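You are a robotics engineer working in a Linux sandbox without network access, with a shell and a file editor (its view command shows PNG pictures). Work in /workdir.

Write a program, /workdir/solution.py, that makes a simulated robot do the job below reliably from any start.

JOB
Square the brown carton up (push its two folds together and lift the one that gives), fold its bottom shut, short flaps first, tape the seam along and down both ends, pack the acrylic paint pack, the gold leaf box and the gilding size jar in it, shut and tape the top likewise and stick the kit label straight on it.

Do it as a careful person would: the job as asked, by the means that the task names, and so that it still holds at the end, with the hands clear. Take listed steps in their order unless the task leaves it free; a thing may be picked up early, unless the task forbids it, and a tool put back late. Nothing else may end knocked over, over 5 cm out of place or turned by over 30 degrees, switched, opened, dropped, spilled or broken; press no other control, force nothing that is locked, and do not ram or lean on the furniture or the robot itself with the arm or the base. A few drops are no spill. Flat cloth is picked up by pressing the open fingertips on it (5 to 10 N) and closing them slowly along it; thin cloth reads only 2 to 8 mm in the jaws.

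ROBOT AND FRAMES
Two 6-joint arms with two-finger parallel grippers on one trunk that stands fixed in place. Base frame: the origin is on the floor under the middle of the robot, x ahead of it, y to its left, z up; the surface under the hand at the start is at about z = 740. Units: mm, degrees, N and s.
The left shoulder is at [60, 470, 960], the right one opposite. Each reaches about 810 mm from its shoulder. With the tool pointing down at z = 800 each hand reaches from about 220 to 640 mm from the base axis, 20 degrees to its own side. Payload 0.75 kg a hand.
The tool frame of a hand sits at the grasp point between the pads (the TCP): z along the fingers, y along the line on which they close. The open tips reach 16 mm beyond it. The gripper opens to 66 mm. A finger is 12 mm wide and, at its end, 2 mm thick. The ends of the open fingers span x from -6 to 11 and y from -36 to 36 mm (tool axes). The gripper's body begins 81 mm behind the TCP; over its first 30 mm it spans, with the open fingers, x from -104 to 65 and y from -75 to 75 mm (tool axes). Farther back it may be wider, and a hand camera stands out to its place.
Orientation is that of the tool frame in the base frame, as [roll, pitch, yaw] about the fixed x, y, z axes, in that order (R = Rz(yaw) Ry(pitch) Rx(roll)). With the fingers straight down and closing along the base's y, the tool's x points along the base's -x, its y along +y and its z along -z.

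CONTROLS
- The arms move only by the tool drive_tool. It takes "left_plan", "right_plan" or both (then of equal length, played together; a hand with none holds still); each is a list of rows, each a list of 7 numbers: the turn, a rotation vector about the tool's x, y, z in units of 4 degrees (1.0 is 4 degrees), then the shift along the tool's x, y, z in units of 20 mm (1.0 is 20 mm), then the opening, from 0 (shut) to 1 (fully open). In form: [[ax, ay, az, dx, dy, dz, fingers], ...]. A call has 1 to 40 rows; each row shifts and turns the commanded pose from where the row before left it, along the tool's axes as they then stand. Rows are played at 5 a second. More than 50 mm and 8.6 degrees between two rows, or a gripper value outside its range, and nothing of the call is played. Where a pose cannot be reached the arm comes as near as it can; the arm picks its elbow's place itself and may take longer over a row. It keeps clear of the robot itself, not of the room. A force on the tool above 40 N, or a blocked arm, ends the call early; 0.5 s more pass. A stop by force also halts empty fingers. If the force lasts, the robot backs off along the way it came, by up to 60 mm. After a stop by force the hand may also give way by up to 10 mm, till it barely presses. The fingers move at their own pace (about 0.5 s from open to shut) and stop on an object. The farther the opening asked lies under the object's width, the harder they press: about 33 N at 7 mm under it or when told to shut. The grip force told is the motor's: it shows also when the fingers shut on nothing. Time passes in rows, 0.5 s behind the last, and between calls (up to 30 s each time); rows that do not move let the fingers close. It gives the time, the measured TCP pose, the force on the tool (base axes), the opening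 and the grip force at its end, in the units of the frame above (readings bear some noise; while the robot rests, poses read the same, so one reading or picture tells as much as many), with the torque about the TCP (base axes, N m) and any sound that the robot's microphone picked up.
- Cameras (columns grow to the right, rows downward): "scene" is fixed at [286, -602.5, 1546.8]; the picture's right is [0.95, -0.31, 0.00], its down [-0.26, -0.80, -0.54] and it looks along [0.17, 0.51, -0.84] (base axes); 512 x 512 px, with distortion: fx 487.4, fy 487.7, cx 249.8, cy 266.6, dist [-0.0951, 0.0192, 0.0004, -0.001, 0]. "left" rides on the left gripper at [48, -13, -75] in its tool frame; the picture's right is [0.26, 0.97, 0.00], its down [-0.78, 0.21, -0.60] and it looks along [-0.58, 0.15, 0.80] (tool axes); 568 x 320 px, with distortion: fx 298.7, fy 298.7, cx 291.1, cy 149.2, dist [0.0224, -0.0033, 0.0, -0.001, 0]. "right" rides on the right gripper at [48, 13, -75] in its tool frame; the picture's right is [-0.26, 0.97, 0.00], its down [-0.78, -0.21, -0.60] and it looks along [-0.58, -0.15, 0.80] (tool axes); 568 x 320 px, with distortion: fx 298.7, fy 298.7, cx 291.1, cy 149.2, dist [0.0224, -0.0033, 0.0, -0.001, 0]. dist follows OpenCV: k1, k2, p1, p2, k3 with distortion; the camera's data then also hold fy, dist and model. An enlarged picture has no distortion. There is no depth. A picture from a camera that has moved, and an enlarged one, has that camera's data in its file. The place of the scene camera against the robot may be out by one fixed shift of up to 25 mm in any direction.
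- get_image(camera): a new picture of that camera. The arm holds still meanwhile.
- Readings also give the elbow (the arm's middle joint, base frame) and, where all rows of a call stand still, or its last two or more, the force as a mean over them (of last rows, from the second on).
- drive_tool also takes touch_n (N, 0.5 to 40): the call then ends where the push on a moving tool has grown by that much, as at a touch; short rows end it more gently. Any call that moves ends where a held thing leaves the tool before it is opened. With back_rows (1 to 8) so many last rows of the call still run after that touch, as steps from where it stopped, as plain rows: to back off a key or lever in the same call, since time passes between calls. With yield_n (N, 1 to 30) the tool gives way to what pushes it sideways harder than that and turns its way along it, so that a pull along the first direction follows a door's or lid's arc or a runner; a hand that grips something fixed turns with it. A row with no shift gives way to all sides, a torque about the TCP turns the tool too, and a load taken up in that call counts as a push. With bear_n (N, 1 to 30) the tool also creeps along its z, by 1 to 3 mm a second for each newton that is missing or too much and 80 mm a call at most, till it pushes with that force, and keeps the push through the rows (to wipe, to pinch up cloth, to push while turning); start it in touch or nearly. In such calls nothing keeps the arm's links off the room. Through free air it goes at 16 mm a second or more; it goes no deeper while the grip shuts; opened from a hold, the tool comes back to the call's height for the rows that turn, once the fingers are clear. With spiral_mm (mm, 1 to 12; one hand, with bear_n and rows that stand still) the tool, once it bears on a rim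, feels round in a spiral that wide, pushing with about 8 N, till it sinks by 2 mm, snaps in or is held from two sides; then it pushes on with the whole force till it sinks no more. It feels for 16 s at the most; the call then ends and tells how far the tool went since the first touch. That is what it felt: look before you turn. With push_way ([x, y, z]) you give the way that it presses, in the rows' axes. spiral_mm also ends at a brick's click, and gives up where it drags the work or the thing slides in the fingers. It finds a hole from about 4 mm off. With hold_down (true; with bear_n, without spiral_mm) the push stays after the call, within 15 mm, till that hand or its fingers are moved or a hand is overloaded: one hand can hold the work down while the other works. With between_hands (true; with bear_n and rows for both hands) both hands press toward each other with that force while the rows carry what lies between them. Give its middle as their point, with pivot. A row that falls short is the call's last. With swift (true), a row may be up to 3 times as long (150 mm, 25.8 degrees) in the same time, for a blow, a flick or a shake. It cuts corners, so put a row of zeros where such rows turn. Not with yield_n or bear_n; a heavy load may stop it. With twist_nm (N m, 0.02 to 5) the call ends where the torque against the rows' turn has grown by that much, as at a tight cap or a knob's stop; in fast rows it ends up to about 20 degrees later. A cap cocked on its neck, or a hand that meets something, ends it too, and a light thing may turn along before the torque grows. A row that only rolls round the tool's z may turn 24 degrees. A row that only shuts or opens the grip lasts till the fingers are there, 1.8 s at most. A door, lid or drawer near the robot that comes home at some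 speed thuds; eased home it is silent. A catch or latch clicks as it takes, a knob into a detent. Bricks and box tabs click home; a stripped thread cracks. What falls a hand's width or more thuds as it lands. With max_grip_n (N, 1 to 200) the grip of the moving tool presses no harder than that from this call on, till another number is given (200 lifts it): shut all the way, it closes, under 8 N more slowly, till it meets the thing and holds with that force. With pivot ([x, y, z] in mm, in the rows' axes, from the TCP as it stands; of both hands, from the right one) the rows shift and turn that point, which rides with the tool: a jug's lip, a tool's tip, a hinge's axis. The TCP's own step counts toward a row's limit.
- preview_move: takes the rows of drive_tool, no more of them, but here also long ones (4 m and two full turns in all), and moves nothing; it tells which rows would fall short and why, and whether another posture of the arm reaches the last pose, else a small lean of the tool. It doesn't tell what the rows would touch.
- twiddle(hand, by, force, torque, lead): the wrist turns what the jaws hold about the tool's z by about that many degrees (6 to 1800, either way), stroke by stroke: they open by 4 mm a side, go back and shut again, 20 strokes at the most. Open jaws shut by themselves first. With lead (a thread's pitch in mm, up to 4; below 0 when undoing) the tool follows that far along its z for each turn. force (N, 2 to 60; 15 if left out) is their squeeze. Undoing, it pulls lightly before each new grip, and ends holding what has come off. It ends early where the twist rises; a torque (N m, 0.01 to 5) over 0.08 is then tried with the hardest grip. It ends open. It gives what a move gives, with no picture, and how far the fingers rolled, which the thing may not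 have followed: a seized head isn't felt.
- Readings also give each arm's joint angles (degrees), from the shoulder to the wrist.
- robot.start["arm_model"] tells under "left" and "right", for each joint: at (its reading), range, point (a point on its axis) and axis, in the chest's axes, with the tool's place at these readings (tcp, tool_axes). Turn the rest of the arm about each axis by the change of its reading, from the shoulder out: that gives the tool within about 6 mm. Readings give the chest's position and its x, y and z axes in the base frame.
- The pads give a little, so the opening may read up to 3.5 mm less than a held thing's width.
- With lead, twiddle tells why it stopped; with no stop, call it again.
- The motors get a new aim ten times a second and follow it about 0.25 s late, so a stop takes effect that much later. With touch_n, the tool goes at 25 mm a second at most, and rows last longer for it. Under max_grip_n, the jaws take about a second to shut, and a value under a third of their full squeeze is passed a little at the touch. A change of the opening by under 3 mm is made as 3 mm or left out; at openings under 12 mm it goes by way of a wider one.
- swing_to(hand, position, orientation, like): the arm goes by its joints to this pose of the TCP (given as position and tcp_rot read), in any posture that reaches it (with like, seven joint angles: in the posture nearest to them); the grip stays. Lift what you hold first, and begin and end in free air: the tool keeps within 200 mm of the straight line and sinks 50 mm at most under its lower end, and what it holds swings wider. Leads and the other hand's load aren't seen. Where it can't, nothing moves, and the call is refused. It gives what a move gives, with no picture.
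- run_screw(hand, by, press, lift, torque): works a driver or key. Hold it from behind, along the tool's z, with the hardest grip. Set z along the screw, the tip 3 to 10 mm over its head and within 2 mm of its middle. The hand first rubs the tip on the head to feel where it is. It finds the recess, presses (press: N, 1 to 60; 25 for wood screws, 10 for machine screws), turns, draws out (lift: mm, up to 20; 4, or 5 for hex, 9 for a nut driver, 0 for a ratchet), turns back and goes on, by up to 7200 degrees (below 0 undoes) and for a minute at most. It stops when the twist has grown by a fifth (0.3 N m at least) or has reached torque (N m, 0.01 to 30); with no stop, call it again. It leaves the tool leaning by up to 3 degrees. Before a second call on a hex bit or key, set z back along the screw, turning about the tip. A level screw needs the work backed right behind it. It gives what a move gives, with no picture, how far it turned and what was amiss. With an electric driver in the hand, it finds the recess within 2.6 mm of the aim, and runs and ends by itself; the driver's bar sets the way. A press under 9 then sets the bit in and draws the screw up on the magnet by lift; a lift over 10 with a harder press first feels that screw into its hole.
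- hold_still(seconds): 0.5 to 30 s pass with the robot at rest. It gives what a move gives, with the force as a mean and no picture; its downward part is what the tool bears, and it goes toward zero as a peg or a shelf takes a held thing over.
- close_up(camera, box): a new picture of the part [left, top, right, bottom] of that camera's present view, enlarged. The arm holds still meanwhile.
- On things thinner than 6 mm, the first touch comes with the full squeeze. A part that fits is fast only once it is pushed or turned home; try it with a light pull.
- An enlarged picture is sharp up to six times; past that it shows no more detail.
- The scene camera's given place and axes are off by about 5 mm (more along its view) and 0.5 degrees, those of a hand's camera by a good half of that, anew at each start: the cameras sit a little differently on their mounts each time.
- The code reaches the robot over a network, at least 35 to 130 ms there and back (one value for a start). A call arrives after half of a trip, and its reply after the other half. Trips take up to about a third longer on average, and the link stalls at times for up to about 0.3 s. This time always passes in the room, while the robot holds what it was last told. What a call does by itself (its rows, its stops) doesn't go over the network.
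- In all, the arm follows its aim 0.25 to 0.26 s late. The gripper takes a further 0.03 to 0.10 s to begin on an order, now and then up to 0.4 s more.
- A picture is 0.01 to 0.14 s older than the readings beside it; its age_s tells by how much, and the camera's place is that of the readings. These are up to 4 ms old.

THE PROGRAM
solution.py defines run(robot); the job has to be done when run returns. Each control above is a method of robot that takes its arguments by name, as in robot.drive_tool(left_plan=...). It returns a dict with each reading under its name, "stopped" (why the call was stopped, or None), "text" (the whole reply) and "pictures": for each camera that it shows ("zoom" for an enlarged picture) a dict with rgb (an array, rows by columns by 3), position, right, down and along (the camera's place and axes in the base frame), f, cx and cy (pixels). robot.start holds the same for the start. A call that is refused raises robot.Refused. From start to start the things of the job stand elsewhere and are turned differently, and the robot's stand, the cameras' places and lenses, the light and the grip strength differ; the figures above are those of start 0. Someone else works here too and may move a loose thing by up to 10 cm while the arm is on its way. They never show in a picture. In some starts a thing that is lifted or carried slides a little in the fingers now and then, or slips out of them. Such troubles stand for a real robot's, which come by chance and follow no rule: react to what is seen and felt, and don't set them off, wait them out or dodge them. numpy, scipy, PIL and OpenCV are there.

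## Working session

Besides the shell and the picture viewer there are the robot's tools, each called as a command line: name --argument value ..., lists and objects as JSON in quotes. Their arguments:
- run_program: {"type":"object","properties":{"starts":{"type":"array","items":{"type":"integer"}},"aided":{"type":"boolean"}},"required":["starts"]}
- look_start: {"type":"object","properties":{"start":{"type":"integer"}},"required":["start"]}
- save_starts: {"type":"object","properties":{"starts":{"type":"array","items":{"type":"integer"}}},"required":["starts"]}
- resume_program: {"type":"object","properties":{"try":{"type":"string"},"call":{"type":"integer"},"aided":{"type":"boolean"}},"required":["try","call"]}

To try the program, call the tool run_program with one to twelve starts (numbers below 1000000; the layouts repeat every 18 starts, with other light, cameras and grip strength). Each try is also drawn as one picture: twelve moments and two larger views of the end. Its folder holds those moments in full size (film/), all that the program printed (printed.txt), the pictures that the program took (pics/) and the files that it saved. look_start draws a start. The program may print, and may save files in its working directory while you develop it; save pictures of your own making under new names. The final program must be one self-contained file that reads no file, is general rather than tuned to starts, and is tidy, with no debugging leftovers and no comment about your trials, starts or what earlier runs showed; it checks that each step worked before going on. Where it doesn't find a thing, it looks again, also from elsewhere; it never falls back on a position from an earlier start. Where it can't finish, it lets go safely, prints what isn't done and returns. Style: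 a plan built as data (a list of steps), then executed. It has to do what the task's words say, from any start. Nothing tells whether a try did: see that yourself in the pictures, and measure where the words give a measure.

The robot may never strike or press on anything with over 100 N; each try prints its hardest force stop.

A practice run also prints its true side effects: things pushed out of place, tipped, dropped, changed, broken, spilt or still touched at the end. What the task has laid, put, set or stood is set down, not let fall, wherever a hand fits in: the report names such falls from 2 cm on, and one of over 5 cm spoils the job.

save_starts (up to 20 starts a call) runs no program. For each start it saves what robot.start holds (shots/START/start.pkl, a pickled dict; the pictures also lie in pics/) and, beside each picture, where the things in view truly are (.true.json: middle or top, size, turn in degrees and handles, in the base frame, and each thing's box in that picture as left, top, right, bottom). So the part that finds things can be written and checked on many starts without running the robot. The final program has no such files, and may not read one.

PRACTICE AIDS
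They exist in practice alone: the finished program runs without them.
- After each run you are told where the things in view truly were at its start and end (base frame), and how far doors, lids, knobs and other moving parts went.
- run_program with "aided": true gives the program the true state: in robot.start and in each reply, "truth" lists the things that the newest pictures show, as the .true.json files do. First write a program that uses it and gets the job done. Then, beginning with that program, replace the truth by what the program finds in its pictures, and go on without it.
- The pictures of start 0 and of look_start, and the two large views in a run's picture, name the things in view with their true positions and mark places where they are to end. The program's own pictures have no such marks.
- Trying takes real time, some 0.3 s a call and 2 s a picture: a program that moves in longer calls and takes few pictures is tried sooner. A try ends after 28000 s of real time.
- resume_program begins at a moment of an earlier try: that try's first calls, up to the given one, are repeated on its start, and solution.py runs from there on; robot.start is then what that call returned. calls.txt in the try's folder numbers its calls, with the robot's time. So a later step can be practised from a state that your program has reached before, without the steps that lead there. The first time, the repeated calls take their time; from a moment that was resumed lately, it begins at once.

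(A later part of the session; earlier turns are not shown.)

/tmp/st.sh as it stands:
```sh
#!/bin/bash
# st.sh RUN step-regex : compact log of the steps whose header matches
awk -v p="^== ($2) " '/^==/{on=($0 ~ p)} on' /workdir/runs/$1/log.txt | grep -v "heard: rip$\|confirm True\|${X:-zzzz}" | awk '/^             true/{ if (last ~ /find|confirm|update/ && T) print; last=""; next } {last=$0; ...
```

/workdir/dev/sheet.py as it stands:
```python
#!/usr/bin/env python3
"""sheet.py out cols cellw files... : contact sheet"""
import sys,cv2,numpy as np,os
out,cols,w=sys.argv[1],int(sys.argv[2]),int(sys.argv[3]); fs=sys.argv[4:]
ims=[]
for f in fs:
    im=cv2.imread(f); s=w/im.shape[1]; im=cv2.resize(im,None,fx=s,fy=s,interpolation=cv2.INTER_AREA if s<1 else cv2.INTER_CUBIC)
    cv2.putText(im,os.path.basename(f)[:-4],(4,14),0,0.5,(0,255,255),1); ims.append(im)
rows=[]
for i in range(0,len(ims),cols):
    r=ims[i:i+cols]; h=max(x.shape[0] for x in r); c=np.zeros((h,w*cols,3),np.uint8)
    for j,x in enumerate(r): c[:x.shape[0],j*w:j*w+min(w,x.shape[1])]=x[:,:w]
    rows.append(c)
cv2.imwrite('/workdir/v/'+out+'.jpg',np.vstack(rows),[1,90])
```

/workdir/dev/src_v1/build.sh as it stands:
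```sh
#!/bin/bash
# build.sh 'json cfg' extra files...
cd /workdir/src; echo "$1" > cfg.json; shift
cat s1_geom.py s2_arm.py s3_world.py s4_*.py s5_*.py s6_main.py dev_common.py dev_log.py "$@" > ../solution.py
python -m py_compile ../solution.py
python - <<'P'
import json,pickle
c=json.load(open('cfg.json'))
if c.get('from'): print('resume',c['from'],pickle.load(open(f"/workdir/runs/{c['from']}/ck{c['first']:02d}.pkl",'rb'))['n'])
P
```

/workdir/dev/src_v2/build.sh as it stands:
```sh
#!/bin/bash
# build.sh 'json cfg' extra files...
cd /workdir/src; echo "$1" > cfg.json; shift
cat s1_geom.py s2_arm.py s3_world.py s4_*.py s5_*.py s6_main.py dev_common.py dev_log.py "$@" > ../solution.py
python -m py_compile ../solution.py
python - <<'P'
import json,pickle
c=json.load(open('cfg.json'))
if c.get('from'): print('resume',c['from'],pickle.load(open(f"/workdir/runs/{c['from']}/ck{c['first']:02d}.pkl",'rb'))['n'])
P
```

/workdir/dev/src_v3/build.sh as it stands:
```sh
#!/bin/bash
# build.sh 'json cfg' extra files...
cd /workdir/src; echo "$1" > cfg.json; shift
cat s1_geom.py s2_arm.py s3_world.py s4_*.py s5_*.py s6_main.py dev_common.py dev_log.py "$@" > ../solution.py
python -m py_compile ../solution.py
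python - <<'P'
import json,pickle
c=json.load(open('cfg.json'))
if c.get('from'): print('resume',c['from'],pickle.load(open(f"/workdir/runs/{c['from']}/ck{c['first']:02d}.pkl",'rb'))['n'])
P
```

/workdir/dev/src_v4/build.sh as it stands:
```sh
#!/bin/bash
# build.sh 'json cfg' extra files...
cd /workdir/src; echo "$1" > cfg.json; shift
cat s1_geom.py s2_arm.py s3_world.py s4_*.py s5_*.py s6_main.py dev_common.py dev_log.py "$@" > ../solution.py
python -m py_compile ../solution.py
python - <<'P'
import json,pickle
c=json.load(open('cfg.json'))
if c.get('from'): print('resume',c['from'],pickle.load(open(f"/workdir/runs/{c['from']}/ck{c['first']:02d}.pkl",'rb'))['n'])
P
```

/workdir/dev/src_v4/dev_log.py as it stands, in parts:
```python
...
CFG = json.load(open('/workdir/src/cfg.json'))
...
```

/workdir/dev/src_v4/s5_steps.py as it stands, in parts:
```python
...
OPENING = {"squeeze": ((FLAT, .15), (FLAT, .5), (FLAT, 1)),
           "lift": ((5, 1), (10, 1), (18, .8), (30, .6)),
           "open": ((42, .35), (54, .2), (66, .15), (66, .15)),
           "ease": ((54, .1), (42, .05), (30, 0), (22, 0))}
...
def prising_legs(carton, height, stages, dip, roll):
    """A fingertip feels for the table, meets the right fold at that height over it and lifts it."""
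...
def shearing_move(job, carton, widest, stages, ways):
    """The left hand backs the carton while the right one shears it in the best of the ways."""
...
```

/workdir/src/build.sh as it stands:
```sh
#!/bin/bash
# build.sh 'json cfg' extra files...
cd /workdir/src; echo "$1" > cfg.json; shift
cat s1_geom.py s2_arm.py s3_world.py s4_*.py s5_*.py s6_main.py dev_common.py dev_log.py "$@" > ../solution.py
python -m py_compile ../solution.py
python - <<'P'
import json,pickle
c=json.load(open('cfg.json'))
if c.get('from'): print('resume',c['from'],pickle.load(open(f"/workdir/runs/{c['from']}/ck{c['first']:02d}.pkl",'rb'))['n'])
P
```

View /workdir/v/a.jpg

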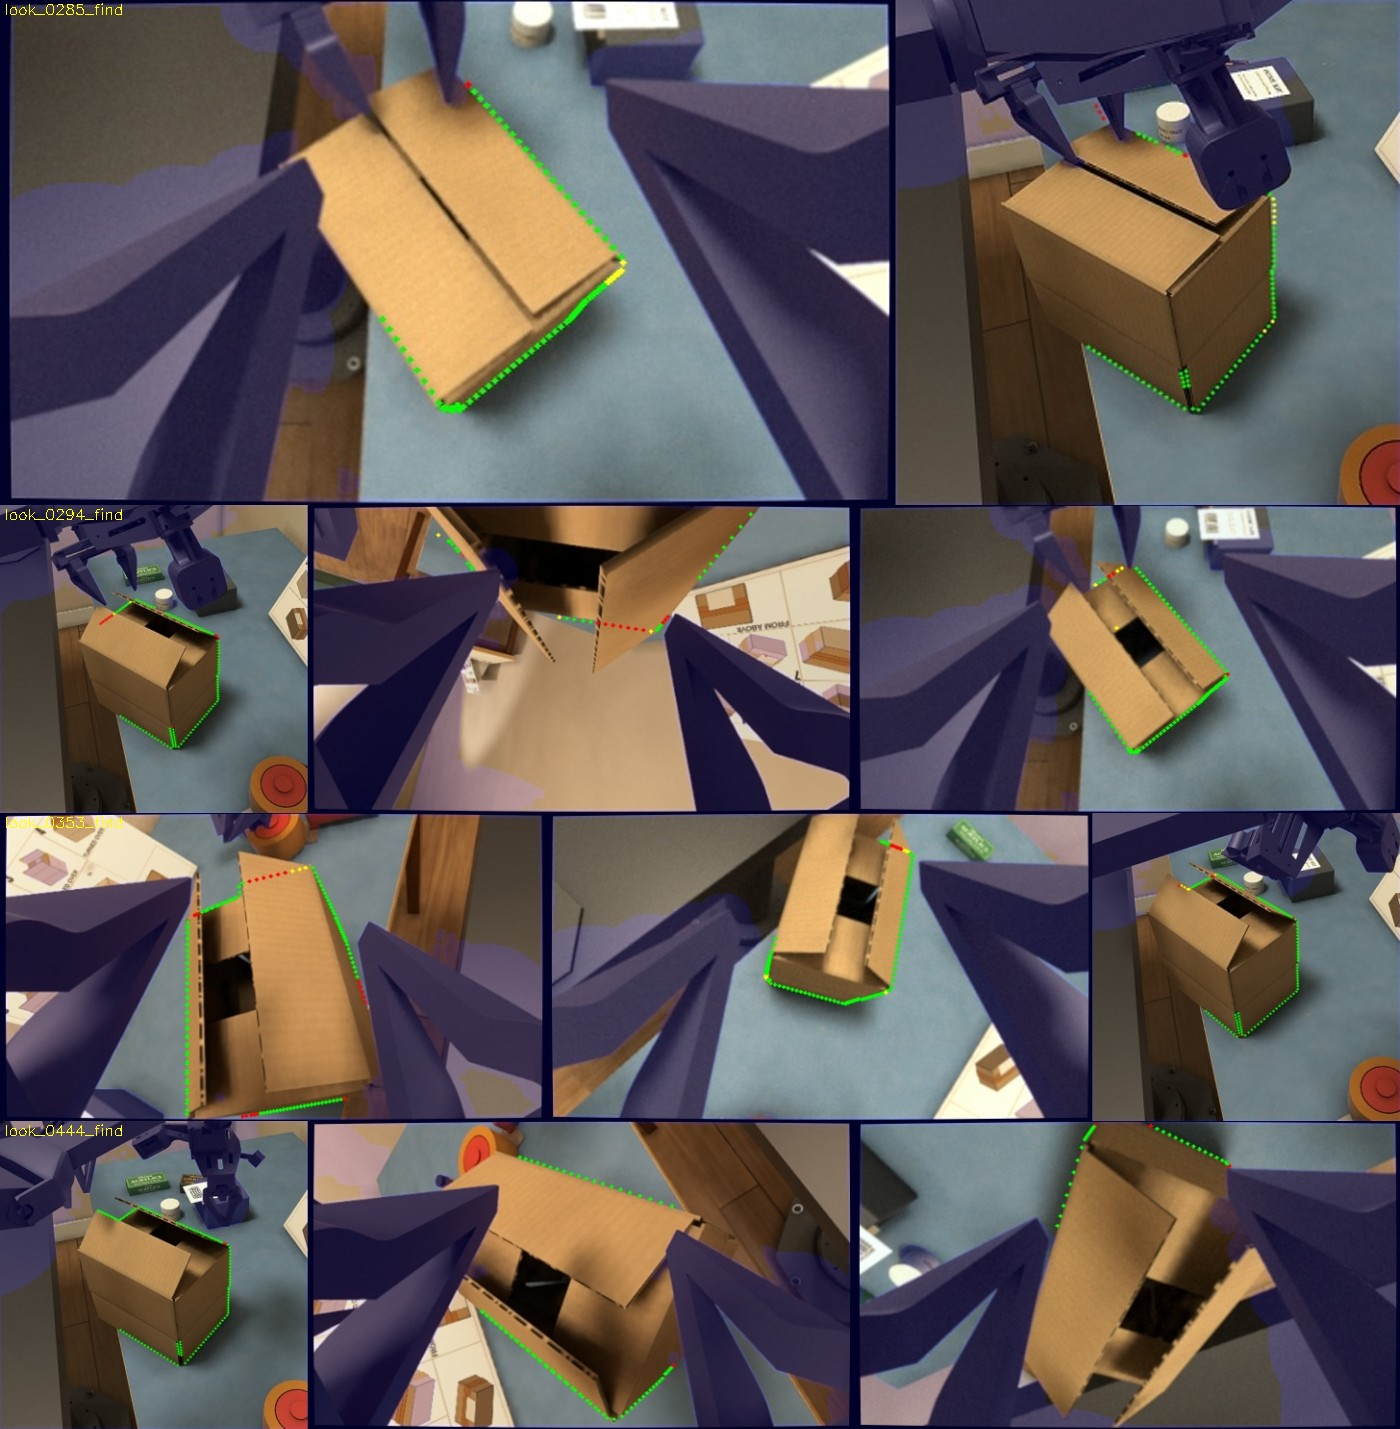

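```bash
cd /workdir; for s in 72 74 77; do echo "--- $s"; X="heard: rip" W=170 /tmp/st.sh 093_start$s '6|7' | grep -v " fold \| lift \| seat \| round \| down \| open " | cut -c1-165 | head -50; done
```

```text
--- 72
 348 press r [392 -130 910] e[2.6 -0.7 2.1] r0.4 F[2 2 5] w66.0
 352 update None [154/159 d1.2 n1 p3] up [368.8 -142.5 866.5] az 126.7 tilt 0 sh 89 fl [1 88 76 88] [0 0 1 -1]
 365 update None [71/74 d1.4 n1 p3] up [370.1 -139.4 866.5] az 123.8 tilt 0 sh 87 fl [66 88 46 88] [0 0 2 -1]
 375 catch l [329 -93 952] e[-4.9 -4.5 7.8] r1.1 F[-1 -2 7] w64.3
 377 press l [329 -89 929] e[-8.5 -2.3 3.4] r1.1 F[-1 -2 10] w54.0
 377 find None [204/224 d0.6 n19 p2] up [371.1 -135.1 866.5] az 123.8 tilt 0 sh 87 fl [90 90 90 90] [0 0 0 -1]
== 7 tape the bottom (call 383, t 704)
 384 confirm False [138/169 d0.9 n1 p2] tape gun [461.2 -555] 36 err [0.6 1.3] 1.3
 386 find None [138/168 d0.9 n2 p2] tape gun [461.3 -555.1] 36 err [0.6 1.2] 1.3
 410 update None [89/110 d1.6 n18 p2] up [374 -134.2 866.5] az 124.0 tilt 0 sh 88 fl [90 90 90 90] [0 0 -0 -0]
 412 in_hand [90/165 p3] [-4.4 0.9 -3 -2.3 -1.6 1.3] nominal [-140 3 -36] seen [-131 -3 -28] true slant -84 roller [-139 -4 -30]
 417 start r [397 -156 1104] e[2.6 -2.1 7.5] r1.1 F[-3 -5 1] w21.6
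 425 press l [388 -53 926] e[-0.5 -0.7 0.3] r0.4 F[3 -2 13] w0.0
 425 update None [170/188 d0.8 n1 p2] up [371.4 -130 866.5] az 123.5 tilt 0 sh 90 fl [90 90 90 90] [0 0 -1 0]
 427 in_hand [67/110 p3] [2.1 0.8 -5.4 0 -0.3 1.7] nominal [-15 1 12] seen [-10 5 15] true slant -93 roller [-9 4 13]
 heard: snap
 433 finish r [292 23 1058] e[-2.8 1 3.2] r0.4 F[-2 18 0] w22.1
 gun true slant -115 roller [130 -4 -31]
 true up [370.5 -129 866.2] az 123.7 tilt 0 sh 90 fl [90 90 90 90] [1 0 -0 0]
 446 find None [171/183 d0.8 n1 p2] up [368.8 -131.7 866.5] az 123.1 tilt 0 sh 91 fl [90 90 90 90] [0 0 1 0]
 453 find None [250/253 d0.8 n1 p3] up [369.4 -129.7 866.5] az 123.3 tilt 0 sh 90 fl [90 90 90 90] [1 1 0 -0]
end 456 {'left': 28.4, 'right': 28.9} real 934
--- 74
 254 press r [389 -126 909] e[2.1 -0.4 1.5] r0.4 F[1 1 6] w65.9
 258 update None [140/144 d1.3 n1 p3] up [368.2 -138.9 866.5] az 126.6 tilt 0 sh 89 fl [2 88 76 88] [-1 1 -0 0]
 269 update None [75/76 d1.7 n1 p3] up [369.8 -133.3 866.5] az 124.0 tilt 0 sh 88 fl [66 88 45 88] [-1 1 0 0]
 279 catch l [330 -87 952] e[-3.4 -3.8 8] r1.1 F[-1 -3 6] w65.9
 281 press l [332 -80 928] e[-5.1 0.7 1.8] r1.0 F[-1 -4 10] w53.7
 281 find None [219/242 d0.7 n15 p2] up [369.6 -130.4 866.5] az 124.0 tilt 0 sh 87 fl [90 90 90 90] [-1 1 -1 0]
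== 7 tape the bottom (call 287, t 639)
!! Setback at 'tape the bottom': swing_to was refused: it found no way there; nothing moved
 gun true slant 171 roller [-513 -55 10]
 true up [364.4 -128.5 869.8] az 123.9 tilt 2 sh 88 fl [90 90 90 90] [0 0 -1 1]
 319 find None [333/373 d0.6 n32 p3] up [370.2 -134.6 866.5] az 123.5 tilt 0 sh 88 fl [53 90 90 90] [0 2 0 1]
 382 update None [78/80 d1.9 n1 p3] up [367 -145.5 866.5] az 125.6 tilt 0 sh 90 fl [52 88 76 88] [1 1 1 1]
 395 update None [65/67 d1.9 n1 p3] up [365.7 -142.1 866.5] az 124.7 tilt 0 sh 89 fl [66 88 45 88] [1 1 1 1]
 404 catch l [320 -95 949] e[-8.2 -2.3 4.7] r0.9 F[-3 0 4] w65.6
 406 press l [321 -91 925] e[-10.6 -0.7 -1.2] r1.4 F[0 -4 10] w53.2
 406 find None [246/247 d0.6 n15 p2] up [368 -139.5 866.5] az 124.4 tilt 0 sh 89 fl [90 90 90 90] [1 1 -1 1]
== 7 tape the bottom (call 412, t 828)
 440 update None [110/128 d1.2 n14 p2] up [372.3 -135 866.5] az 126.6 tilt 0 sh 88 fl [90 90 90 90] [1 1 -2 1]
 442 in_hand [106/176 p3] [-2.1 1 5.6 -0.6 -1.3 1.2] nominal [-143 13 -37] seen [-138 3 -39] true slant -85 roller [-143 5 -40]
 447 start r [393 -156 1109] e[3.1 -3.4 3.1] r1.1 F[-4 -6 0] w21.6
 452 press l [382 -54 926] e[-0.7 -1.8 0.5] r0.7 F[1 -2 17] w0.0
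 452 update None [148/150 d0.8 n1 p2] up [371 -134.5 866.5] az 126.5 tilt 0 sh 88 fl [90 90 90 90] [1 1 -1 1]
 454 in_hand [81/110 p3] [1.1 0.7 3.3 0.9 -2 -0.3] nominal [-9 3 17] seen [-12 -5 14] true slant -94 roller [-10 -6 13]
 heard: snap
 460 finish r [279 10 1065] e[1.4 -1.5 3.7] r0.8 F[-1 17 0] w22.4
 gun true slant -116 roller [125 -4 -25]
 true up [365.7 -133 866.2] az 127.2 tilt 0 sh 88 fl [90 90 90 90] [2 0 -0 0]
 471 find None [110/116 d0.9 n1 p2] up [369.8 -135.4 866.5] az 126.8 tilt 0 sh 88 fl [90 90 90 90] [1 1 -0 1]
 478 find None [294/303 d0.6 n1 p3] up [369.9 -134.6 866.5] az 126.6 tilt 0 sh 88 fl [90 90 90 90] [2 2 -0 1]
end 481 {'left': 30.5, 'right': 30.8} real 1061
--- 77
 250 press r [386 -127 910] e[0.9 1.5 1.8] r0.4 F[0 2 5] w65.8
 254 update None [110/138 d1.4 n14 p3] up [364.6 -146.7 866.5] az 126.0 tilt 0 sh 88 fl [-2 88 76 88] [-1 0 2 1]
 263 update None [109/126 d1.7 n18 p3] up [361.8 -145.4 866.5] az 125.3 tilt 0 sh 89 fl [66 88 62 88] [-1 0 2 1]
 273 catch l [324 -97 947] e[-0.7 -0.8 2.9] r0.7 F[1 -2 5] w65.4
 275 press l [331 -88 929] e[3.9 5.5 3] r0.8 F[2 -2 11] w53.0
 275 find None [115/149 d1.2 n32 p2] up [356 -145.3 866.5] az 125.3 tilt 0 sh 88 fl [90 90 90 90] [-1 0 4 -1]
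== 7 tape the bottom (call 281, t 596)
 284 confirm False [137/182 d0.9 n1 p3] tape gun [529.1 -390] 23 err [1.2 0] -0.3
 287 find None [231/313 d0.5 n12 p2] tape gun [528 -389.9] 22 err [0.1 0.1] -1.4
 298 confirm False [137/182 d0.9 n1 p3] tape gun [529.4 -389.7] 23 err [1.5 0.4] -0.1
 301 find None [247/311 d0.5 n12 p2] tape gun [527.9 -389.7] 22 err [0 0.4] -1.2
 331 update None [26/27 d2.6 n1 p2] up [356 -145.3 866.5] az 125.3 tilt 0 sh 88 fl [90 90 90 90] [-1 0 4 -1]
 333 in_hand [48/120 p3] [-0.5 -0.3 -0.9 -0.4 -0.9 1.1] nominal [-141 -0 -36] seen [-138 -3 -34] true slant -86 roller [-140 -4 -36]
 338 start r [379 -162 1108] e[2.7 -2.6 5.5] r0.5 F[-2 -6 2] w21.8
 345 press l [369 -62 924] e[0.1 0.8 -1.6] r0.2 F[3 -4 13] w0.0
 345 update None [77/92 d1.7 n14 p2] up [356.2 -141.2 866.5] az 127.7 tilt 0 sh 87 fl [90 90 90 90] [-1 0 2 0]
 347 in_hand [29/116 p3] [-2.2 0.1 -0.7 -0.6 -0.8 2.6] nominal [-9 4 16] seen [-2 -1 19] true slant -95 roller [-7 4 12]
 heard: snap
 353 finish r [267 -2 1056] e[0.3 -2.1 1.6] r1.1 F[-1 14 -2] w22.1
 gun true slant -117 roller [119 -1 -35]
 true up [364 -149.5 866.2] az 128.8 tilt 0 sh 88 fl [90 90 90 90] [0 0 1 0]
 363 find None [103/108 d1.0 n1 p2] up [361.2 -144.6 866.5] az 129.2 tilt 0 sh 87 fl [90 90 90 90] [-1 0 2 -0]
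 369 find None [243/251 d0.8 n1 p3] up [361 -145.2 866.5] az 129.4 tilt 0 sh 87 fl [90 90 90 90] [-1 1 2 0]
end 372 {'left': 33.5, 'right': 33.7} real 889
```

```bash
cd /workdir/src; ./build.sh '{"from":"093_start78","first":6,"upto":7,"setbacks":0,"snap":["catch","press","leave","fold"],"split":["catch","press"],"chunk":1,"mute":["near","in","shut"],"zoom":[170,190,330,350]}'
```

```text
resume 093_start78 250
```

resume_program --try "093_start78" --call 250 --aided true

```text
start 78: the program ran to its end; ended at 697 s after 60 calls; force stops 0; side effects: kit carton back bottom is still touched; kit carton front bottom is still touched; picture: runs/094_start78/film.png
truly, at the start (base frame, mm): brown carton middle [460.0, -75.0, 742.0], turned -90.0 degrees; acrylic paint pack middle [429.0, 318.0, 754.0], turned 0.0 degrees; brown carton inside top [415.0, -75.0, 818.0], turned -90.0 degrees; gold leaf box middle [557.0, 266.0, 756.0], turned -24.0 degrees; gilding size jar middle [459.0, 165.0, 760.0], turned -56.0 degrees; kit label middle [555.0, 140.0, 815.0], turned -90.0 degrees; brown carton left bottom flap middle [375.0, -45.0, 748.0], turned to 0.0 degrees (shut 90.0, open 0.0); brown carton front bottom flap middle [371.0, -75.0, 742.0], turned to 0.0 degrees (shut 90.0, open 0.0); brown carton left wall middle [460.0, -45.0, 748.0], turned to 2.0 degrees (shut 90.0, open 0.0); brown carton back bottom flap middle [371.0, -225.0, 751.0], turned to 0.0 degrees (shut 90.0, open 0.0); brown carton back wall middle [460.0, -225.0, 751.0], turned to 178.0 degrees (shut 90.0, open 0.0); brown carton right bottom flap middle [375.0, -255.0, 744.0], turned to -0.0 degrees (shut 90.0, open 0.0); brown carton left top flap middle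 [545.0, -45.0, 748.0], turned to 0.0 degrees (shut 90.0, open 0.0); brown carton front top flap middle [549.0, -75.0, 742.0], turned to 0.0 degrees (shut 90.0, open 0.0); brown carton right wall middle [460.0, -255.0, 744.0], turned to 2.0 degrees (shut 90.0, open 0.0); brown carton back top flap middle [549.0, -225.0, 751.0], turned to 0.0 degrees (shut 90.0, open 0.0)
truly, at the end (base frame, mm): brown carton middle [301.0, -179.0, 868.0], turned -56.0 degrees; acrylic paint pack middle [429.0, 318.0, 754.0], turned 0.0 degrees; brown carton inside top [364.0, -136.0, 914.0], turned -56.0 degrees; gold leaf box middle [557.0, 266.0, 756.0], turned -24.0 degrees; gilding size jar middle [459.0, 165.0, 760.0], turned -56.0 degrees; kit label middle [555.0, 140.0, 815.0], turned -90.0 degrees; brown carton left bottom flap middle [326.0, -82.0, 913.0], turned to 90.0 degrees (shut 90.0, open 0.0); brown carton front bottom flap middle [332.0, -157.0, 920.0], turned to 89.0 degrees (shut 90.0, open 0.0); brown carton left wall middle [308.0, -51.0, 865.0], turned to 87.5 degrees (shut 90.0, open 0.0); brown carton back bottom flap middle [399.0, -119.0, 920.0], turned to 90.3 degrees (shut 90.0, open 0.0); brown carton back wall middle [432.0, -100.0, 870.0], turned to 92.5 degrees (shut 90.0, open 0.0); brown carton right bottom flap middle [405.0, -195.0, 918.0], turned to 90.0 degrees (shut 90.0, open 0.0); brown carton front top flap middle [302.0, -182.0, 780.0], turned to -2.2 degrees (shut 90.0, open 0.0); brown carton right wall middle [426.0, -228.0, 873.0], turned to 87.5 degrees (shut 90.0, open 0.0); brown carton right top flap middle [428.0, -231.0, 788.0], turned to 0.1 degrees (shut 90.0, open 0.0); label feeder middle [581.0, 140.0, 777.0], turned -90.0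 degrees
truly, parts that move: brown carton left bottom flap turns from 90 (shut) to 0 (open) degrees: 0 at the start, 0 to 117.9 on the way, 90 at the end; brown carton front bottom flap turns from 90 (shut) to 0 (open) degrees: 0 at the start, 0 to 89 on the way, 89 at the end; brown carton left wall turns from 90 (shut) to 0 (open) degrees: 2 at the start, 2 to 132.4 on the way, 87.5 at the end; brown carton back bottom flap turns from 90 (shut) to 0 (open) degrees: 0 at the start, 0 to 90.3 on the way, 90.3 at the end; brown carton back wall turns from 90 (shut) to 0 (open) degrees: 178 at the start, 47.6 to 178 on the way, 92.5 at the end; brown carton right bottom flap turns from 90 (shut) to 0 (open) degrees: -0 at the start, -0.1 to 124.6 on the way, 90 at the end; brown carton left top flap turns from 90 (shut) to 0 (open) degrees: 0 at the start, 0 to 0 on the way, 0 at the end; brown carton front top flap turns from 90 (shut) to 0 (open) degrees: 0 at the start, -2.5 to 2.1 on the way, -2.2 at the end
Setback at 'fold the long bottom flaps': it has not worked
```

```bash
cd /workdir; T=1 W=130 /tmp/st.sh 094_start78 '6' | sed 's/sh [0-9]* //; s/\] \[[-0-9 ]*\]$/]/'; python dev/sheet.py a 5 300 $(ls runs/094_start78/snap_* | tail -12 | head -10)
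```

```text
== 6 fold the long bottom flaps (call 250, t 0)
 261 press r [390 -125 911] e[1.1 1.9 2.7] r0.4 F[1 2 6] w65.7
 true up [369.7 -146.9 866.3] az 126.7 tilt 0 fl [0 94 0 92]
 265 fold l [297 -90 933] e[-1.1 -0.2 1.4] r0.9 F[2 -3 3] w2.5
 true up [369.3 -148 866.4] az 126.5 tilt 0 fl [0 96 73 93]
 267 leave r [391 -127 1018] e[2 0.3 0.8] r0.2 F[8 8 3] w65.9
 true up [368.8 -148.1 866.7] az 126.5 tilt 0 fl [0 89 74 88]
 268 update None [109/117 d1.3 n1 p3] up [370.9 -143.3 866.5] az 126.3 tilt 0 fl [1 88 76 88]
 true up [371.1 -144.7 866.7] az 126.7 tilt 0 fl [0 89 74 88]
 280 fold r [444 -191 940] e[1 3.3 -0.2] r0.3 F[3 3 4] w2.5
 true up [366.2 -148.5 867] az 125.9 tilt 0 fl [64 89 75 89]
 282 leave l [306 -36 940] e[0.9 0.2 -0.8] r0.3 F[6 -7 -4] w14.6
 true up [366.4 -145.1 866.7] az 123.8 tilt 0 fl [64 88 44 89]
 283 update None [84/89 d1.2 n1 p3] up [367.7 -140.5 866.5] az 124.1 tilt 0 fl [66 88 42 88]
 true up [368.6 -141.7 866.7] az 124.1 tilt 0 fl [64 88 44 89]
 290 catch l [323 -95 968] e[-1.2 -0.1 -1.5] r0.3 F[0 -1 4] w65.7
 true up [365.6 -145.5 866.4] az 124.0 tilt 0 fl [64 88 43 89]
 292 catch l [323 -96 958] e[-3.8 -3.2 2.6] r0.6 F[1 -2 5] w65.7
 true up [365.6 -145.6 866.5] az 123.9 tilt 0 fl [64 89 48 89]
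 294 catch l [326 -95 950] e[-5.4 -5.1 6.1] r1.2 F[-2 -2 7] w65.7
 true up [365.6 -145.7 866.4] az 123.9 tilt 0 fl [65 89 57 89]
 296 leave r [453 -245 947] e[0.1 1.9 -3] r0.6 F[-1 0 -6] w14.1
 true up [366.3 -145.5 866.4] az 123.8 tilt 0 fl [65 89 57 89]
 298 press l [327 -95 942] e[-7.9 -7.2 12.9] r2.1 F[-1 -2 12] w65.5
 true up [368.6 -143.6 866.6] az 123.9 tilt 0 fl [75 89 67 89]
 300 press l [326 -95 931] e[-8.3 -6.9 8.5] r1.4 F[0 -5 13] w65.4
 true up [369.8 -142.2 866.7] az 123.7 tilt 0 fl [84 89 79 90]
 302 press l [325 -90 925] e[-9.9 -1.8 -0.7] r1.2 F[-1 -4 10] w53.6
 true up [366.9 -139.9 869.1] az 123.6 tilt 2 fl [90 90 89 90]
 303 find None [252/301 d0.8 n45 p2] up [368.2 -137.5 866.5] az 124.6 tilt 0 fl [45 90 90 90]
 true up [368.9 -136.3 869] az 123.9 tilt 2 fl [90 90 89 90]
!! Setback at 'fold the long bottom flaps': it has not worked
 true up [366.7 -139.4 869] az 123.7 tilt 2 fl [90 90 89 90]
enough
```

View /workdir/v/a.jpg

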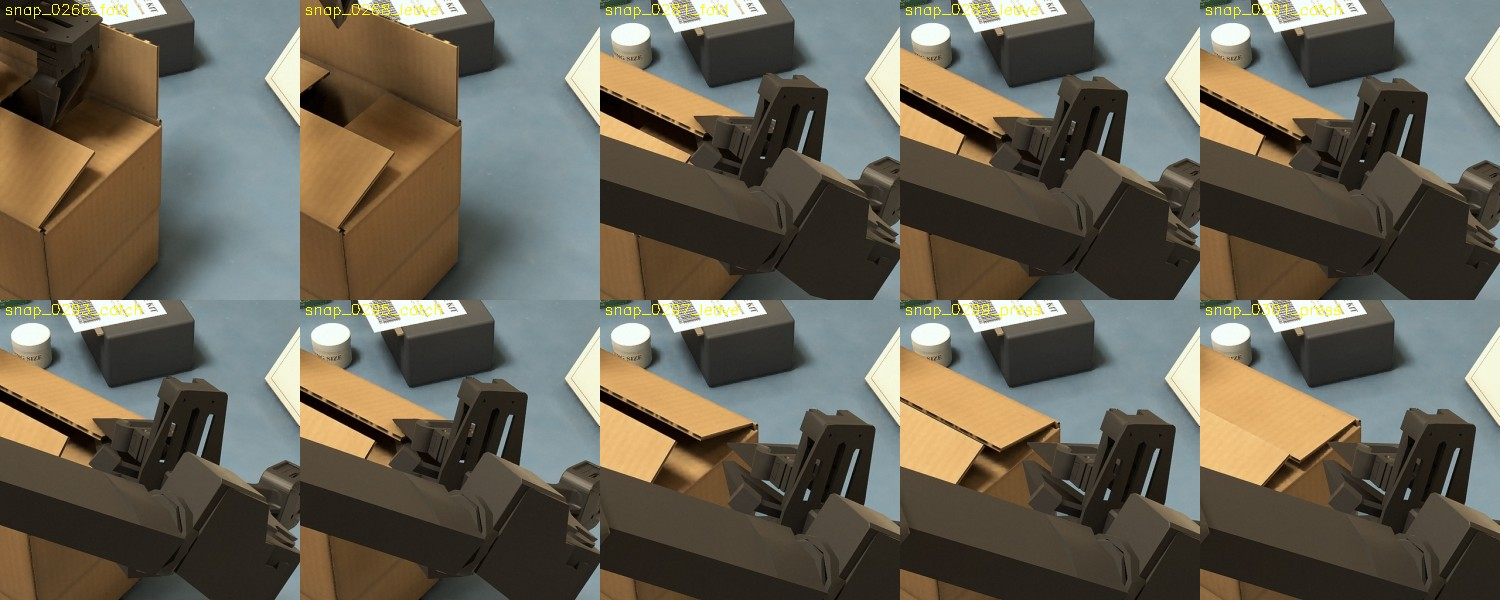

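```bash
cd /workdir/src; cat off.py; cat /tmp/ed.py; ls ../runs/093_start78/p*.pkl | wc -l
```

```text
"""offline vision helpers"""
import sys,glob,copy
for f in ['s1_geom.py','s2_arm.py','s3_world.py']+sorted(glob.glob('/workdir/src/s4_*.py'))+['dev_common.py']: exec(compile(open(f if f[0]=='/' else '/workdir/src/'+f).read(),f,'exec'))
class Fake:
    class Refused(Exception): pass
    def __init__(s,start): s.start=start
def load(run,calibrated=False):
    D=pickle.load(open(glob.glob(f'/workdir/runs/{run}*/rec.pkl')[0],'rb')); rig=Rig(Fake(D['start'])); E=Eyes(rig,Scene())
    cams={'scene':E.fixed,**{a.name:c for a,c in E.hands.items()}}; P=[]
    def setcal(v):
        rows=v[12:].reshape(5,6).copy(); E.fixed.error=rows[0]
        for i,(a,c) in enumerate(E.hands.items()): a.offsets,c.error=rows[1+i],rows[3+i]
    for r in D['rec']:
        if r['tag'] not in('start','first','cal'): setcal(D['values'])
        c=cams[r['cam']]
        if c.arm: c.arm.read=r['read']
        p=Picture(c,r['shot'],r['body']); p.tag=r['tag']; p.shot=r['shot']; P.append(p)
    if not calibrated: setcal(D['values']*0)
    E.setcal=setcal
    return E,P,D
def sheet(ims,cols,name='a'):
    w=max(i.shape[1] for i in ims); rows=[]
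    for i in range(0,len(ims),cols):
        r=ims[i:i+cols]; c=np.zeros((max(x.shape[0] for x in r),w*cols,3),np.uint8)
        for j,x in enumerate(r): c[:x.shape[0],j*w:j*w+x.shape[1]]=x
        rows.append(c)
    cv2.imwrite(f'/workdir/v/{name}.jpg',np.vstack(rows),[1,90])
def free_camera(p,boxes):
    """the picture's own camera correction against the boxes"""
    keep=p.camera.error.copy()
    def sk(v): p.camera.error=keep+v; return boxes
    r=fit([p],sk,vec(30,30,30,5,5,5),(25,14,8,5,3,3),ROBOT_BOXES); sk(r.values); pose=p.pose; p.camera.error=keep
    return pose,r
def dec(v):
    if isinstance(v,tuple) and v and isinstance(v[0],str) and v[0]=='@': return globals()[v[1]](**{k:dec(x) for k,x in v[2].items() if v[1]=='Box' or k in globals()[v[1]].__dataclass_fields__})
    if isinstance(v,list): return [dec(x) for x in v]
    return v
def replay(run,ck=1):
    """eyes with the checkpoint's state, and a loader for recorded pictures"""
    d=f'/workdir/runs/{run}'; rig=Rig(Fake(pickle.load(open(d+'/start.pkl','rb')))); E=Eyes(rig,Scene()); S=pickle.load(open(f'{d}/ck{ck:02d}.pkl','rb'))
    for a in rig.arms: a.offsets=S['arms'][a.name]['offsets']
    for k,v in S['scene'].items(): setattr(E.scene,k,dec(v))
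    cams={'scene':E.fixed,**{a.name:c for a,c in E.hands.items()}}
    for c,v in zip(cams.values(),S['cams']): c.error,c.mount,c.table_tone=v
    def pics(lo,hi):
        out=[]
        for f in sorted(glob.glob(d+'/p[0-9]*.pkl')):
            n=int(f[-8:-4])
            if lo<=n<=hi:
                r=pickle.load(open(f,'rb')); c=cams[r['cam']]
                if c.arm: c.arm.read=r['read']
                p=Picture(c,r['shot'],r['body']); p.shot=r['shot']; p.n=n; out.append(p)
        return out
    return E,pics,S
def sub(f,a,b,n=1):
    s=open('/workdir/src/'+f).read(); assert s.count(a)>=1,(f,a); open('/workdir/src/'+f,'w').write(s.replace(a,b) if n==0 else s.replace(a,b,n))
def between(f,a,b,new):
    s=open('/workdir/src/'+f).read(); i=s.index(a); j=s.index(b,i) if b else len(s); open('/workdir/src/'+f,'w').write(s[:i]+new+s[j:])
0ls: cannot access '../runs/093_start78/p*.pkl': No such file or directory
```

```bash
cat /tmp/x2.py; cd /workdir; for s in 72 73 74 76 77 78; do echo "--- $s"; X="find\|true\|heard" W=150 /tmp/st.sh 093_start$s '2' | grep "==\|touch\|squeeze\|lift\|!!" | head -12; done
```

```text
def tr(rig,tag=''):
    r=rig.call('get_image',camera='scene')
    c=true_carton(r['truth'])
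    if c is None: log('       no truth'); return
    c=c.at(GAUGE[0]@c.pose); a=vec(cos(c.shear),sin(c.shear),0)*75
    L,R=place(c.pose,[-105*X-a,105*X+a])
    log(f'       {tag} sh {c.shear:.1f} L {L} R {R} tilt {np.degrees(np.arcsin(c.pose[2,0])):.1f} az {heading(c.pose):.1f}')
    return c
def go(job,name,lk,rk,**o):
    ts=[Track(a,{name:k},Room([]),start=a.row) for a,k in ((job.left,lk),(job.right,rk)) if k]
    job.play(name,*ts,**o)
def experiment(job):
    carton=job.scene.carton; rig=job.rig
    mv=job.reach(carton,lambda:square_move(job,carton),'sq'); base=carton.base
    RL,RR=[(invert(base)@a.target)[:3,:3] for a in rig.arms]
    def P(R,y,z): T=shift(0,y,z); T[:3,:3]=R; return base@T
    for h,F,lf in CFG['trials']:
        lk=lambda off=0,up=0,press=0,push=0,**k:Key(P(RL,105+1+off,1.5+up),0,-press*Z-push*base[:3,1],**k)
        def rk(off=0,z=h,push=0,press=0,ang=2,**k): return Key(P(RR,-105-150*cos(ang)-1-off,z+150*(sin(ang)-sin(2))),0,push*base[:3,1]-press*Z,**k)
        go(job,'down',[lk(3,rows=4),lk(3,press=4,rows=2)],[rk(10,2.5,rows=4),rk(10,2.5,press=4,rows=2)])
        z0=origin(job.right.pose)[2]
        go(job,'up',None,[rk(8,h+10,rows=2),rk(7,rows=3)]); rig.settle(job.right,within=.5)
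        go(job,'touch',[lk(0,press=4,rows=4)],[rk(-2,rows=4)])
        log(f'  ## h {h} F {F} lf {lf} table {z0:.1f} tip over table {origin(job.right.pose)[2]-z0:.1f}')
        go(job,'squeeze',[lk(0,press=4,push=lf*F*s,rows=2) for s in(.15,.5,1)],[rk(-2-(1-lf)*F*s*.3,push=F*s,rows=2) for s in(.15,.5,1)])
        s0=np.linalg.norm(origin(job.left.pose)-origin(job.right.pose))
        go(job,'lift',[lk(0,press=4,push=lf*F,rows=3)]*2,[rk(-2-(1-lf)*F*.3,push=F,ang=a,rows=3) for a in(5,10)])
        if tr(rig,f'span {np.linalg.norm(origin(job.left.pose)-origin(job.right.pose))-s0:.1f}').shear>3: return
        go(job,'back',[lk(0,press=4,push=2*lf,rows=4),lk(8,rows=2),lk(12,8,rows=2)],[rk(0,push=2,rows=4),rk(8,rows=2),rk(14,10,rows=2)])
        c=tr(rig,'after'); base=tidy(c).base
--- 72
== 2 push its folds together and lift the one that gives (call 135, t 312)
 159 touch l [390 -15 743] e[3.6 6 1.2] r0.3 F[-8 15 11] w0.0 | r [382 -384 749] e[4.5 -3.2 0.2] r0.8 F[3 -2 -1] w0.0
 160 squeeze l [382 -16 743] e[-4 -1.4 1.3] r0.6 F[5 10 0] w0.0 | r [377 -380 751] e[-0.4 6 2.2] r1.6 F[-2 -14 1] w0.0
 161 lift l [360 -30 744] e[-26.7 -15.1 2.1] r3.3 F[-3 2 -2] w0.0 | r [371 -350 821] e[-7.2 16 2.2] r3.2 F[-2 -1 -5] w0.0
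!! Setback at 'push its folds together and lift the one that gives': it has not worked
== 2 push its folds together and lift the one that gives (call 177, t 375)
 194 touch l [344 -39 742] e[-0.9 2.3 0.4] r0.6 F[-7 15 12] w0.0 | r [408 -398 752] e[1.6 -2.2 1.5] r0.8 F[6 -2 -5] w0.0
 195 squeeze l [319 -60 748] e[-25.3 -21.3 6.4] r3.2 F[3 -3 -4] w0.0 | r [392 -361 756] e[-15.1 38.8 5.4] r6.1 F[0 0 0] w0.0
!! Setback at 'push its folds together and lift the one that gives': a finger has slipped off its fold
== 2 push its folds together and lift the one that gives (call 231, t 442)
 255 touch l [378 -19 742] e[2 6 0.7] r0.6 F[-9 13 11] w0.0 | r [376 -385 751] e[1.6 -0.6 2.5] r0.5 F[6 -2 -5] w0.0
 256 squeeze l [372 -18 742] e[-3.5 0.5 0.3] r0.9 F[7 12 2] w0.0 | r [370 -381 752] e[-4.5 6.7 4.4] r1.7 F[1 -20 0] w0.0
--- 73
== 2 push its folds together and lift the one that gives (call 87, t 246)
 109 touch l [421 -52 740] e[1 4.9 -1.1] r0.6 F[-9 13 10] w0.0 | r [414 -419 746] e[-2.1 -1.7 -3.7] r1.0 F[4 -3 -5] w0.0
 110 squeeze l [416 -54 741] e[-3.7 -2.3 -1] r0.6 F[8 5 2] w0.0 | r [411 -414 747] e[-5.5 6.5 -2.3] r1.7 F[-1 -17 -2] w0.0
 111 lift l [414 -55 741] e[-5.9 -2.9 -0.1] r0.8 F[4 2 -1] w0.0 | r [414 -395 819] e[-3 5.7 0.3] r1.4 F[3 -9 -4] w0.0
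--- 74
== 2 push its folds together and lift the one that gives (call 112, t 287)
 135 touch l [337 2 742] e[1 3.8 0.1] r0.4 F[-5 10 9] w0.0 | r [341 -363 750] e[1.2 -1.1 1] r0.4 F[-5 -2 3] w0.0
 136 squeeze l [332 2 742] e[-4.7 0 0.6] r1.1 F[5 10 1] w0.0 | r [338 -361 751] e[-1.7 4 1.9] r1.4 F[0 -16 2] w0.0
 137 lift l [329 1 743] e[-6.9 -0.6 1.3] r1.2 F[2 6 0] w0.0 | r [338 -339 825] e[-1.9 6 5.1] r1.1 F[1 -6 1] w0.0
--- 76
== 2 push its folds together and lift the one that gives (call 133, t 301)
 157 touch l [378 -21 742] e[0.2 3.7 0.3] r0.1 F[-8 10 7] w0.0 | r [381 -386 750] e[2.9 -1.8 1.8] r0.7 F[4 -3 -4] w0.0
 158 squeeze l [340 -44 744] e[-37.7 -22.8 2.3] r4.1 F[0 0 -3] w0.0 | r [369 -358 756] e[-9.2 30 7.6] r5.4 F[2 -2 -1] w0.0
!! Setback at 'push its folds together and lift the one that gives': a finger has slipped off its fold
== 2 push its folds together and lift the one that gives (call 167, t 341)
 189 touch l [352 -50 742] e[0.5 2.7 0.5] r0.5 F[-7 14 12] w0.0 | r [397 -413 747] e[-0.4 -3.2 -2.4] r0.9 F[5 -3 -3] w0.0
 190 squeeze l [348 -52 742] e[-3.3 -1.3 0.9] r0.6 F[4 12 -2] w0.0 | r [395 -413 748] e[-3.4 2.2 -1.2] r1.7 F[-1 -20 1] w0.0
 191 lift l [347 -51 742] e[-3.8 -1 0.9] r0.6 F[0 9 4] w0.0 | r [395 -390 822] e[-0.7 5.3 3.4] r1.6 F[6 -12 4] w0.0
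--- 77
== 2 push its folds together and lift the one that gives (call 89, t 255)
 108 touch l [369 -19 740] e[1.9 3.7 -1.5] r0.6 F[-6 9 7] w0.0 | r [362 -385 750] e[1.1 -2.5 2.5] r0.8 F[5 -2 -5] w0.0
 109 squeeze l [331 -40 741] e[-36 -20.5 -0.8] r3.9 F[0 0 -5] w0.0 | r [351 -362 755] e[-9.7 25.8 7.2] r4.6 F[0 -1 -1] w0.0
!! Setback at 'push its folds together and lift the one that gives': a finger has slipped off its fold
== 2 push its folds together and lift the one that gives (call 140, t 324)
 162 touch l [374 -20 740] e[3.5 4.5 -1.5] r0.6 F[-6 11 8] w0.0 | r [358 -386 747] e[-1.2 -1.1 -1.7] r0.2 F[2 -3 -1] w0.0
 163 squeeze l [371 -19 740] e[-0.3 1 -1.4] r0.8 F[8 13 0] w0.0 | r [352 -382 749] e[-6.9 5.6 -0.3] r2.3 F[-6 -18 1] w0.0
 164 lift l [369 -19 740] e[-1.9 1.1 -1.5] r0.9 F[4 7 0] w0.0 | r [357 -362 819] e[-3.2 5.9 1.8] r1.6 F[-2 -10 -3] w0.0
--- 78
== 2 push its folds together and lift the one that gives (call 85, t 254)
 106 touch l [396 9 741] e[2.5 1.5 -0.1] r0.2 F[-9 14 11] w0.0 | r [394 -355 747] e[0.2 -2.6 -2.5] r0.5 F[-4 -2 3] w0.0
 107 squeeze l [393 7 742] e[-0.9 -2.3 0.3] r0.9 F[6 13 5] w0.0 | r [390 -355 747] e[-3.4 1.7 -2.2] r1.6 F[4 -17 0] w0.0
 108 lift l [390 6 742] e[-3.3 -2.9 0.3] r1.3 F[2 10 4] w0.0 | r [391 -334 820] e[-2.3 2.7 1.2] r1.0 F[5 -10 0] w0.0
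```

```bash
cd /workdir/src; cat > /tmp/x3.py <<'E'
def opening_move(job, carton):
    height, squeeze, dip = CFG['trials'][job.retries % len(CFG['trials'])]
    stages = {name: [(angle, share * squeeze) for angle, share in own] for name, own in OPENING.items()}
    return shearing_move(job, carton, 66, stages, (prising_legs(carton, height, stages, dip, roll) for roll in (-80, 100)))
E
./build.sh '{"from":"093_start72","first":2,"upto":3,"setbacks":2,"snap":["squeeze","lift"],"mute":["near","in","shut","leave"],"zoom":[150,260,330,440],"trials":[[3,22,82],[3,22,90],[3,28,76]]}' /tmp/x3.py
```

```text
resume 093_start72 135
```

resume_program --try "093_start72" --call 135 --aided true

```text
start 72: the program ran to its end; ended at 357 s after 33 calls; force stops 0; side effects: none; picture: runs/095_start72/film.png
truly, at the start (base frame, mm): brown carton middle [408.0, -153.0, 742.0], turned -72.0 degrees; acrylic paint pack middle [326.0, 235.0, 754.0], turned -7.0 degrees; brown carton inside top [366.0, -167.0, 818.0], turned -72.0 degrees; gold leaf box middle [314.0, 109.0, 756.0], turned 82.0 degrees; gilding size jar middle [406.0, 82.0, 760.0], turned -163.0 degrees; kit label middle [539.0, 113.0, 815.0], turned -102.0 degrees; brown carton left bottom flap middle [318.0, -151.0, 748.0], turned to 0.0 degrees (shut 90.0, open 0.0); label feeder middle [564.0, 108.0, 777.0], turned -102.0 degrees; brown carton front bottom flap middle [324.0, -181.0, 742.0], turned to 0.0 degrees (shut 90.0, open 0.0); brown carton left wall middle [399.0, -125.0, 748.0], turned to 2.0 degrees (shut 90.0, open 0.0); brown carton back bottom flap middle [370.0, -323.0, 751.0], turned to 0.0 degrees (shut 90.0, open 0.0); brown carton left top flap middle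 [480.0, -98.0, 748.0], turned to 0.0 degrees (shut 90.0, open 0.0); brown carton back wall middle [455.0, -296.0, 751.0], turned to 178.0 degrees (shut 90.0, open 0.0); brown carton right bottom flap middle [383.0, -351.0, 744.0], turned to -0.0 degrees (shut 90.0, open 0.0); brown carton front top flap middle [493.0, -126.0, 742.0], turned to 0.0 degrees (shut 90.0, open 0.0); brown carton right wall middle [464.0, -325.0, 744.0], turned to 2.0 degrees (shut 90.0, open 0.0)
truly, at the end (base frame, mm): brown carton middle [381.0, -121.0, 742.0], turned -91.0 degrees; acrylic paint pack middle [326.0, 235.0, 754.0], turned -7.0 degrees; brown carton inside top [336.0, -121.0, 818.0], turned -91.0 degrees; gold leaf box middle [292.0, 406.0, 756.0], turned 179.0 degrees; kit label middle [539.0, 113.0, 815.0], turned -102.0 degrees; brown carton left wall middle [381.0, -83.0, 777.0], turned to 24.8 degrees (shut 90.0, open 0.0); brown carton left top flap middle [466.0, -84.0, 777.0], turned to 0.0 degrees (shut 90.0, open 0.0); brown carton left bottom flap middle [296.0, -82.0, 777.0], turned to 0.0 degrees (shut 90.0, open 0.0); brown carton right wall middle [379.0, -295.0, 774.0], turned to 24.8 degrees (shut 90.0, open 0.0); brown carton back wall middle [379.0, -257.0, 809.0], turned to 155.2 degrees (shut 90.0, open 0.0); brown carton right top flap middle [464.0, -296.0, 773.0], turned to 0.0 degrees (shut 90.0, open 0.0); brown carton right bottom flap middle [294.0, -294.0, 773.0], turned to 0.0 degrees (shut 90.0, open 0.0); brown carton front bottom flap middle [292.0, -120.0, 742.0], turned to 0.0 degrees (shut 90.0, open 0.0); brown carton back top flap middle [468.0, -258.0, 809.0], turned to 0.0 degrees (shut 90.0, open 0.0); brown carton back bottom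 flap middle [290.0, -256.0, 809.0], turned to 0.0 degrees (shut 90.0, open 0.0); red tape gun middle [460.0, -555.0, 769.0], turned 35.0 degrees
truly, parts that move: brown carton left bottom flap turns from 90 (shut) to 0 (open) degrees: 0 at the start, 0 to 0 on the way, 0 at the end; brown carton front bottom flap turns from 90 (shut) to 0 (open) degrees: 0 at the start, 0 to 0 on the way, 0 at the end; brown carton left wall turns from 90 (shut) to 0 (open) degrees: 2 at the start, 2 to 65.1 on the way, 24.8 at the end; brown carton back bottom flap turns from 90 (shut) to 0 (open) degrees: 0 at the start, 0 to 0 on the way, 0 at the end; brown carton left top flap turns from 90 (shut) to 0 (open) degrees: 0 at the start, 0 to 0 on the way, 0 at the end; brown carton back wall turns from 90 (shut) to 0 (open) degrees: 178 at the start, 114.9 to 178 on the way, 155.2 at the end; brown carton right bottom flap turns from 90 (shut) to 0 (open) degrees: -0 at the start, -0 to -0 on the way, 0 at the end; brown carton front top flap turns from 90 (shut) to 0 (open) degrees: 0 at the start, 0 to 0 on the way, 0 at the end
```

```bash
cd /workdir; T=1 W=150 /tmp/st.sh 095_start72 '2'; grep true runs/095_start72/log.txt | cut -c1-120
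```

```text
== 2 push its folds together and lift the one that gives (call 135, t 0)
 151 down l [388 -12 743] e[2 2.8 1.1] r0.7 F[-7 11 10] w0.0 | r [379 -394 741] e[1.7 0.5 1.3] r0.3 F[-4 0 2] w0.0
 152 up r [380 -389 746] e[2.2 0.3 1.7] r0.5 F[-5 -2 3] w0.0
 157 touch l [390 -14 742] e[3.6 6.3 0.9] r1.0 F[-11 17 14] w0.0 | r [379 -383 745] e[1 -2.8 0.6] r0.2 F[-7 -4 4] w0.0
 158 squeeze l [386 -14 743] e[-0.7 0.6 1.2] r0.7 F[8 10 1] w0.0 | r [379 -382 745] e[1.6 3.6 0.6] r1.8 F[2 -14 2] w0.0
 true ly [382 -194 746.2] x [-2 -100 -0.1] z [-100 2 0] sh 2 fl [0 0]
 160 lift l [384 -13 743] e[-2.5 0.9 1.2] r0.7 F[2 7 0] w0.0 | r [376 -357 821] e[-2 8.7 2.9] r2.3 F[7 -5 0] w0.0
 true ly [379.5 -182 785.5] x [-2.4 -100 0.1] z [-100 2.4 0] sh 34 fl [0 0]
 162 open l [382 -16 743] e[-4.2 -1.4 1.3] r0.6 F[3 -2 -1] w0.0 | r [381 -296 880] e[0.6 -0.1 -0.1] r0.7 F[-1 -3 -4] w0.0
 164 ease l [383 -14 743] e[-3.7 0.1 2] r0.8 F[-4 6 3] w0.0 | r [380 -373 797] e[1.6 1.7 -1] r0.6 F[-7 -2 1] w0.0
 165 find None [135/141 d1.0 n1 p3] ly [379.2 -190.6 774.1] x [-1.3 -100 -0] z [-100 1.3 0] sh 24 fl [1 2]
 true ly [379.7 -190.5 775.3] x [-0.8 -100 -0.1] z [-100 0.8 -0.1] sh 25 fl [0 0]
end 168 {'left': 1.2, 'right': 20.2} real 197
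             true ly [ 382.2 -201.6  746.2] x [  -2.  -100.    -0.1] z [-100.    2.    0.] sh 2 fl [0. 0.]
             true ly [ 382.2 -201.6  746.2] x [  -2.  -100.    -0.1] z [-100.    2.    0.] sh 2 fl [0. 0.]
       true ly [ 382.  -194.   746.2] x [  -2.  -100.    -0.1] z [-100.    2.    0.] sh 2 fl [0. 0.]
       true ly [ 379.5 -182.   785.5] x [  -2.4 -100.     0.1] z [-100.     2.4    0. ] sh 34 fl [0. 0.]
             true ly [ 379.7 -190.5  775.3] x [  -0.8 -100.    -0.1] z [-100.     0.8   -0.1] sh 25 fl [0. 0.]
```

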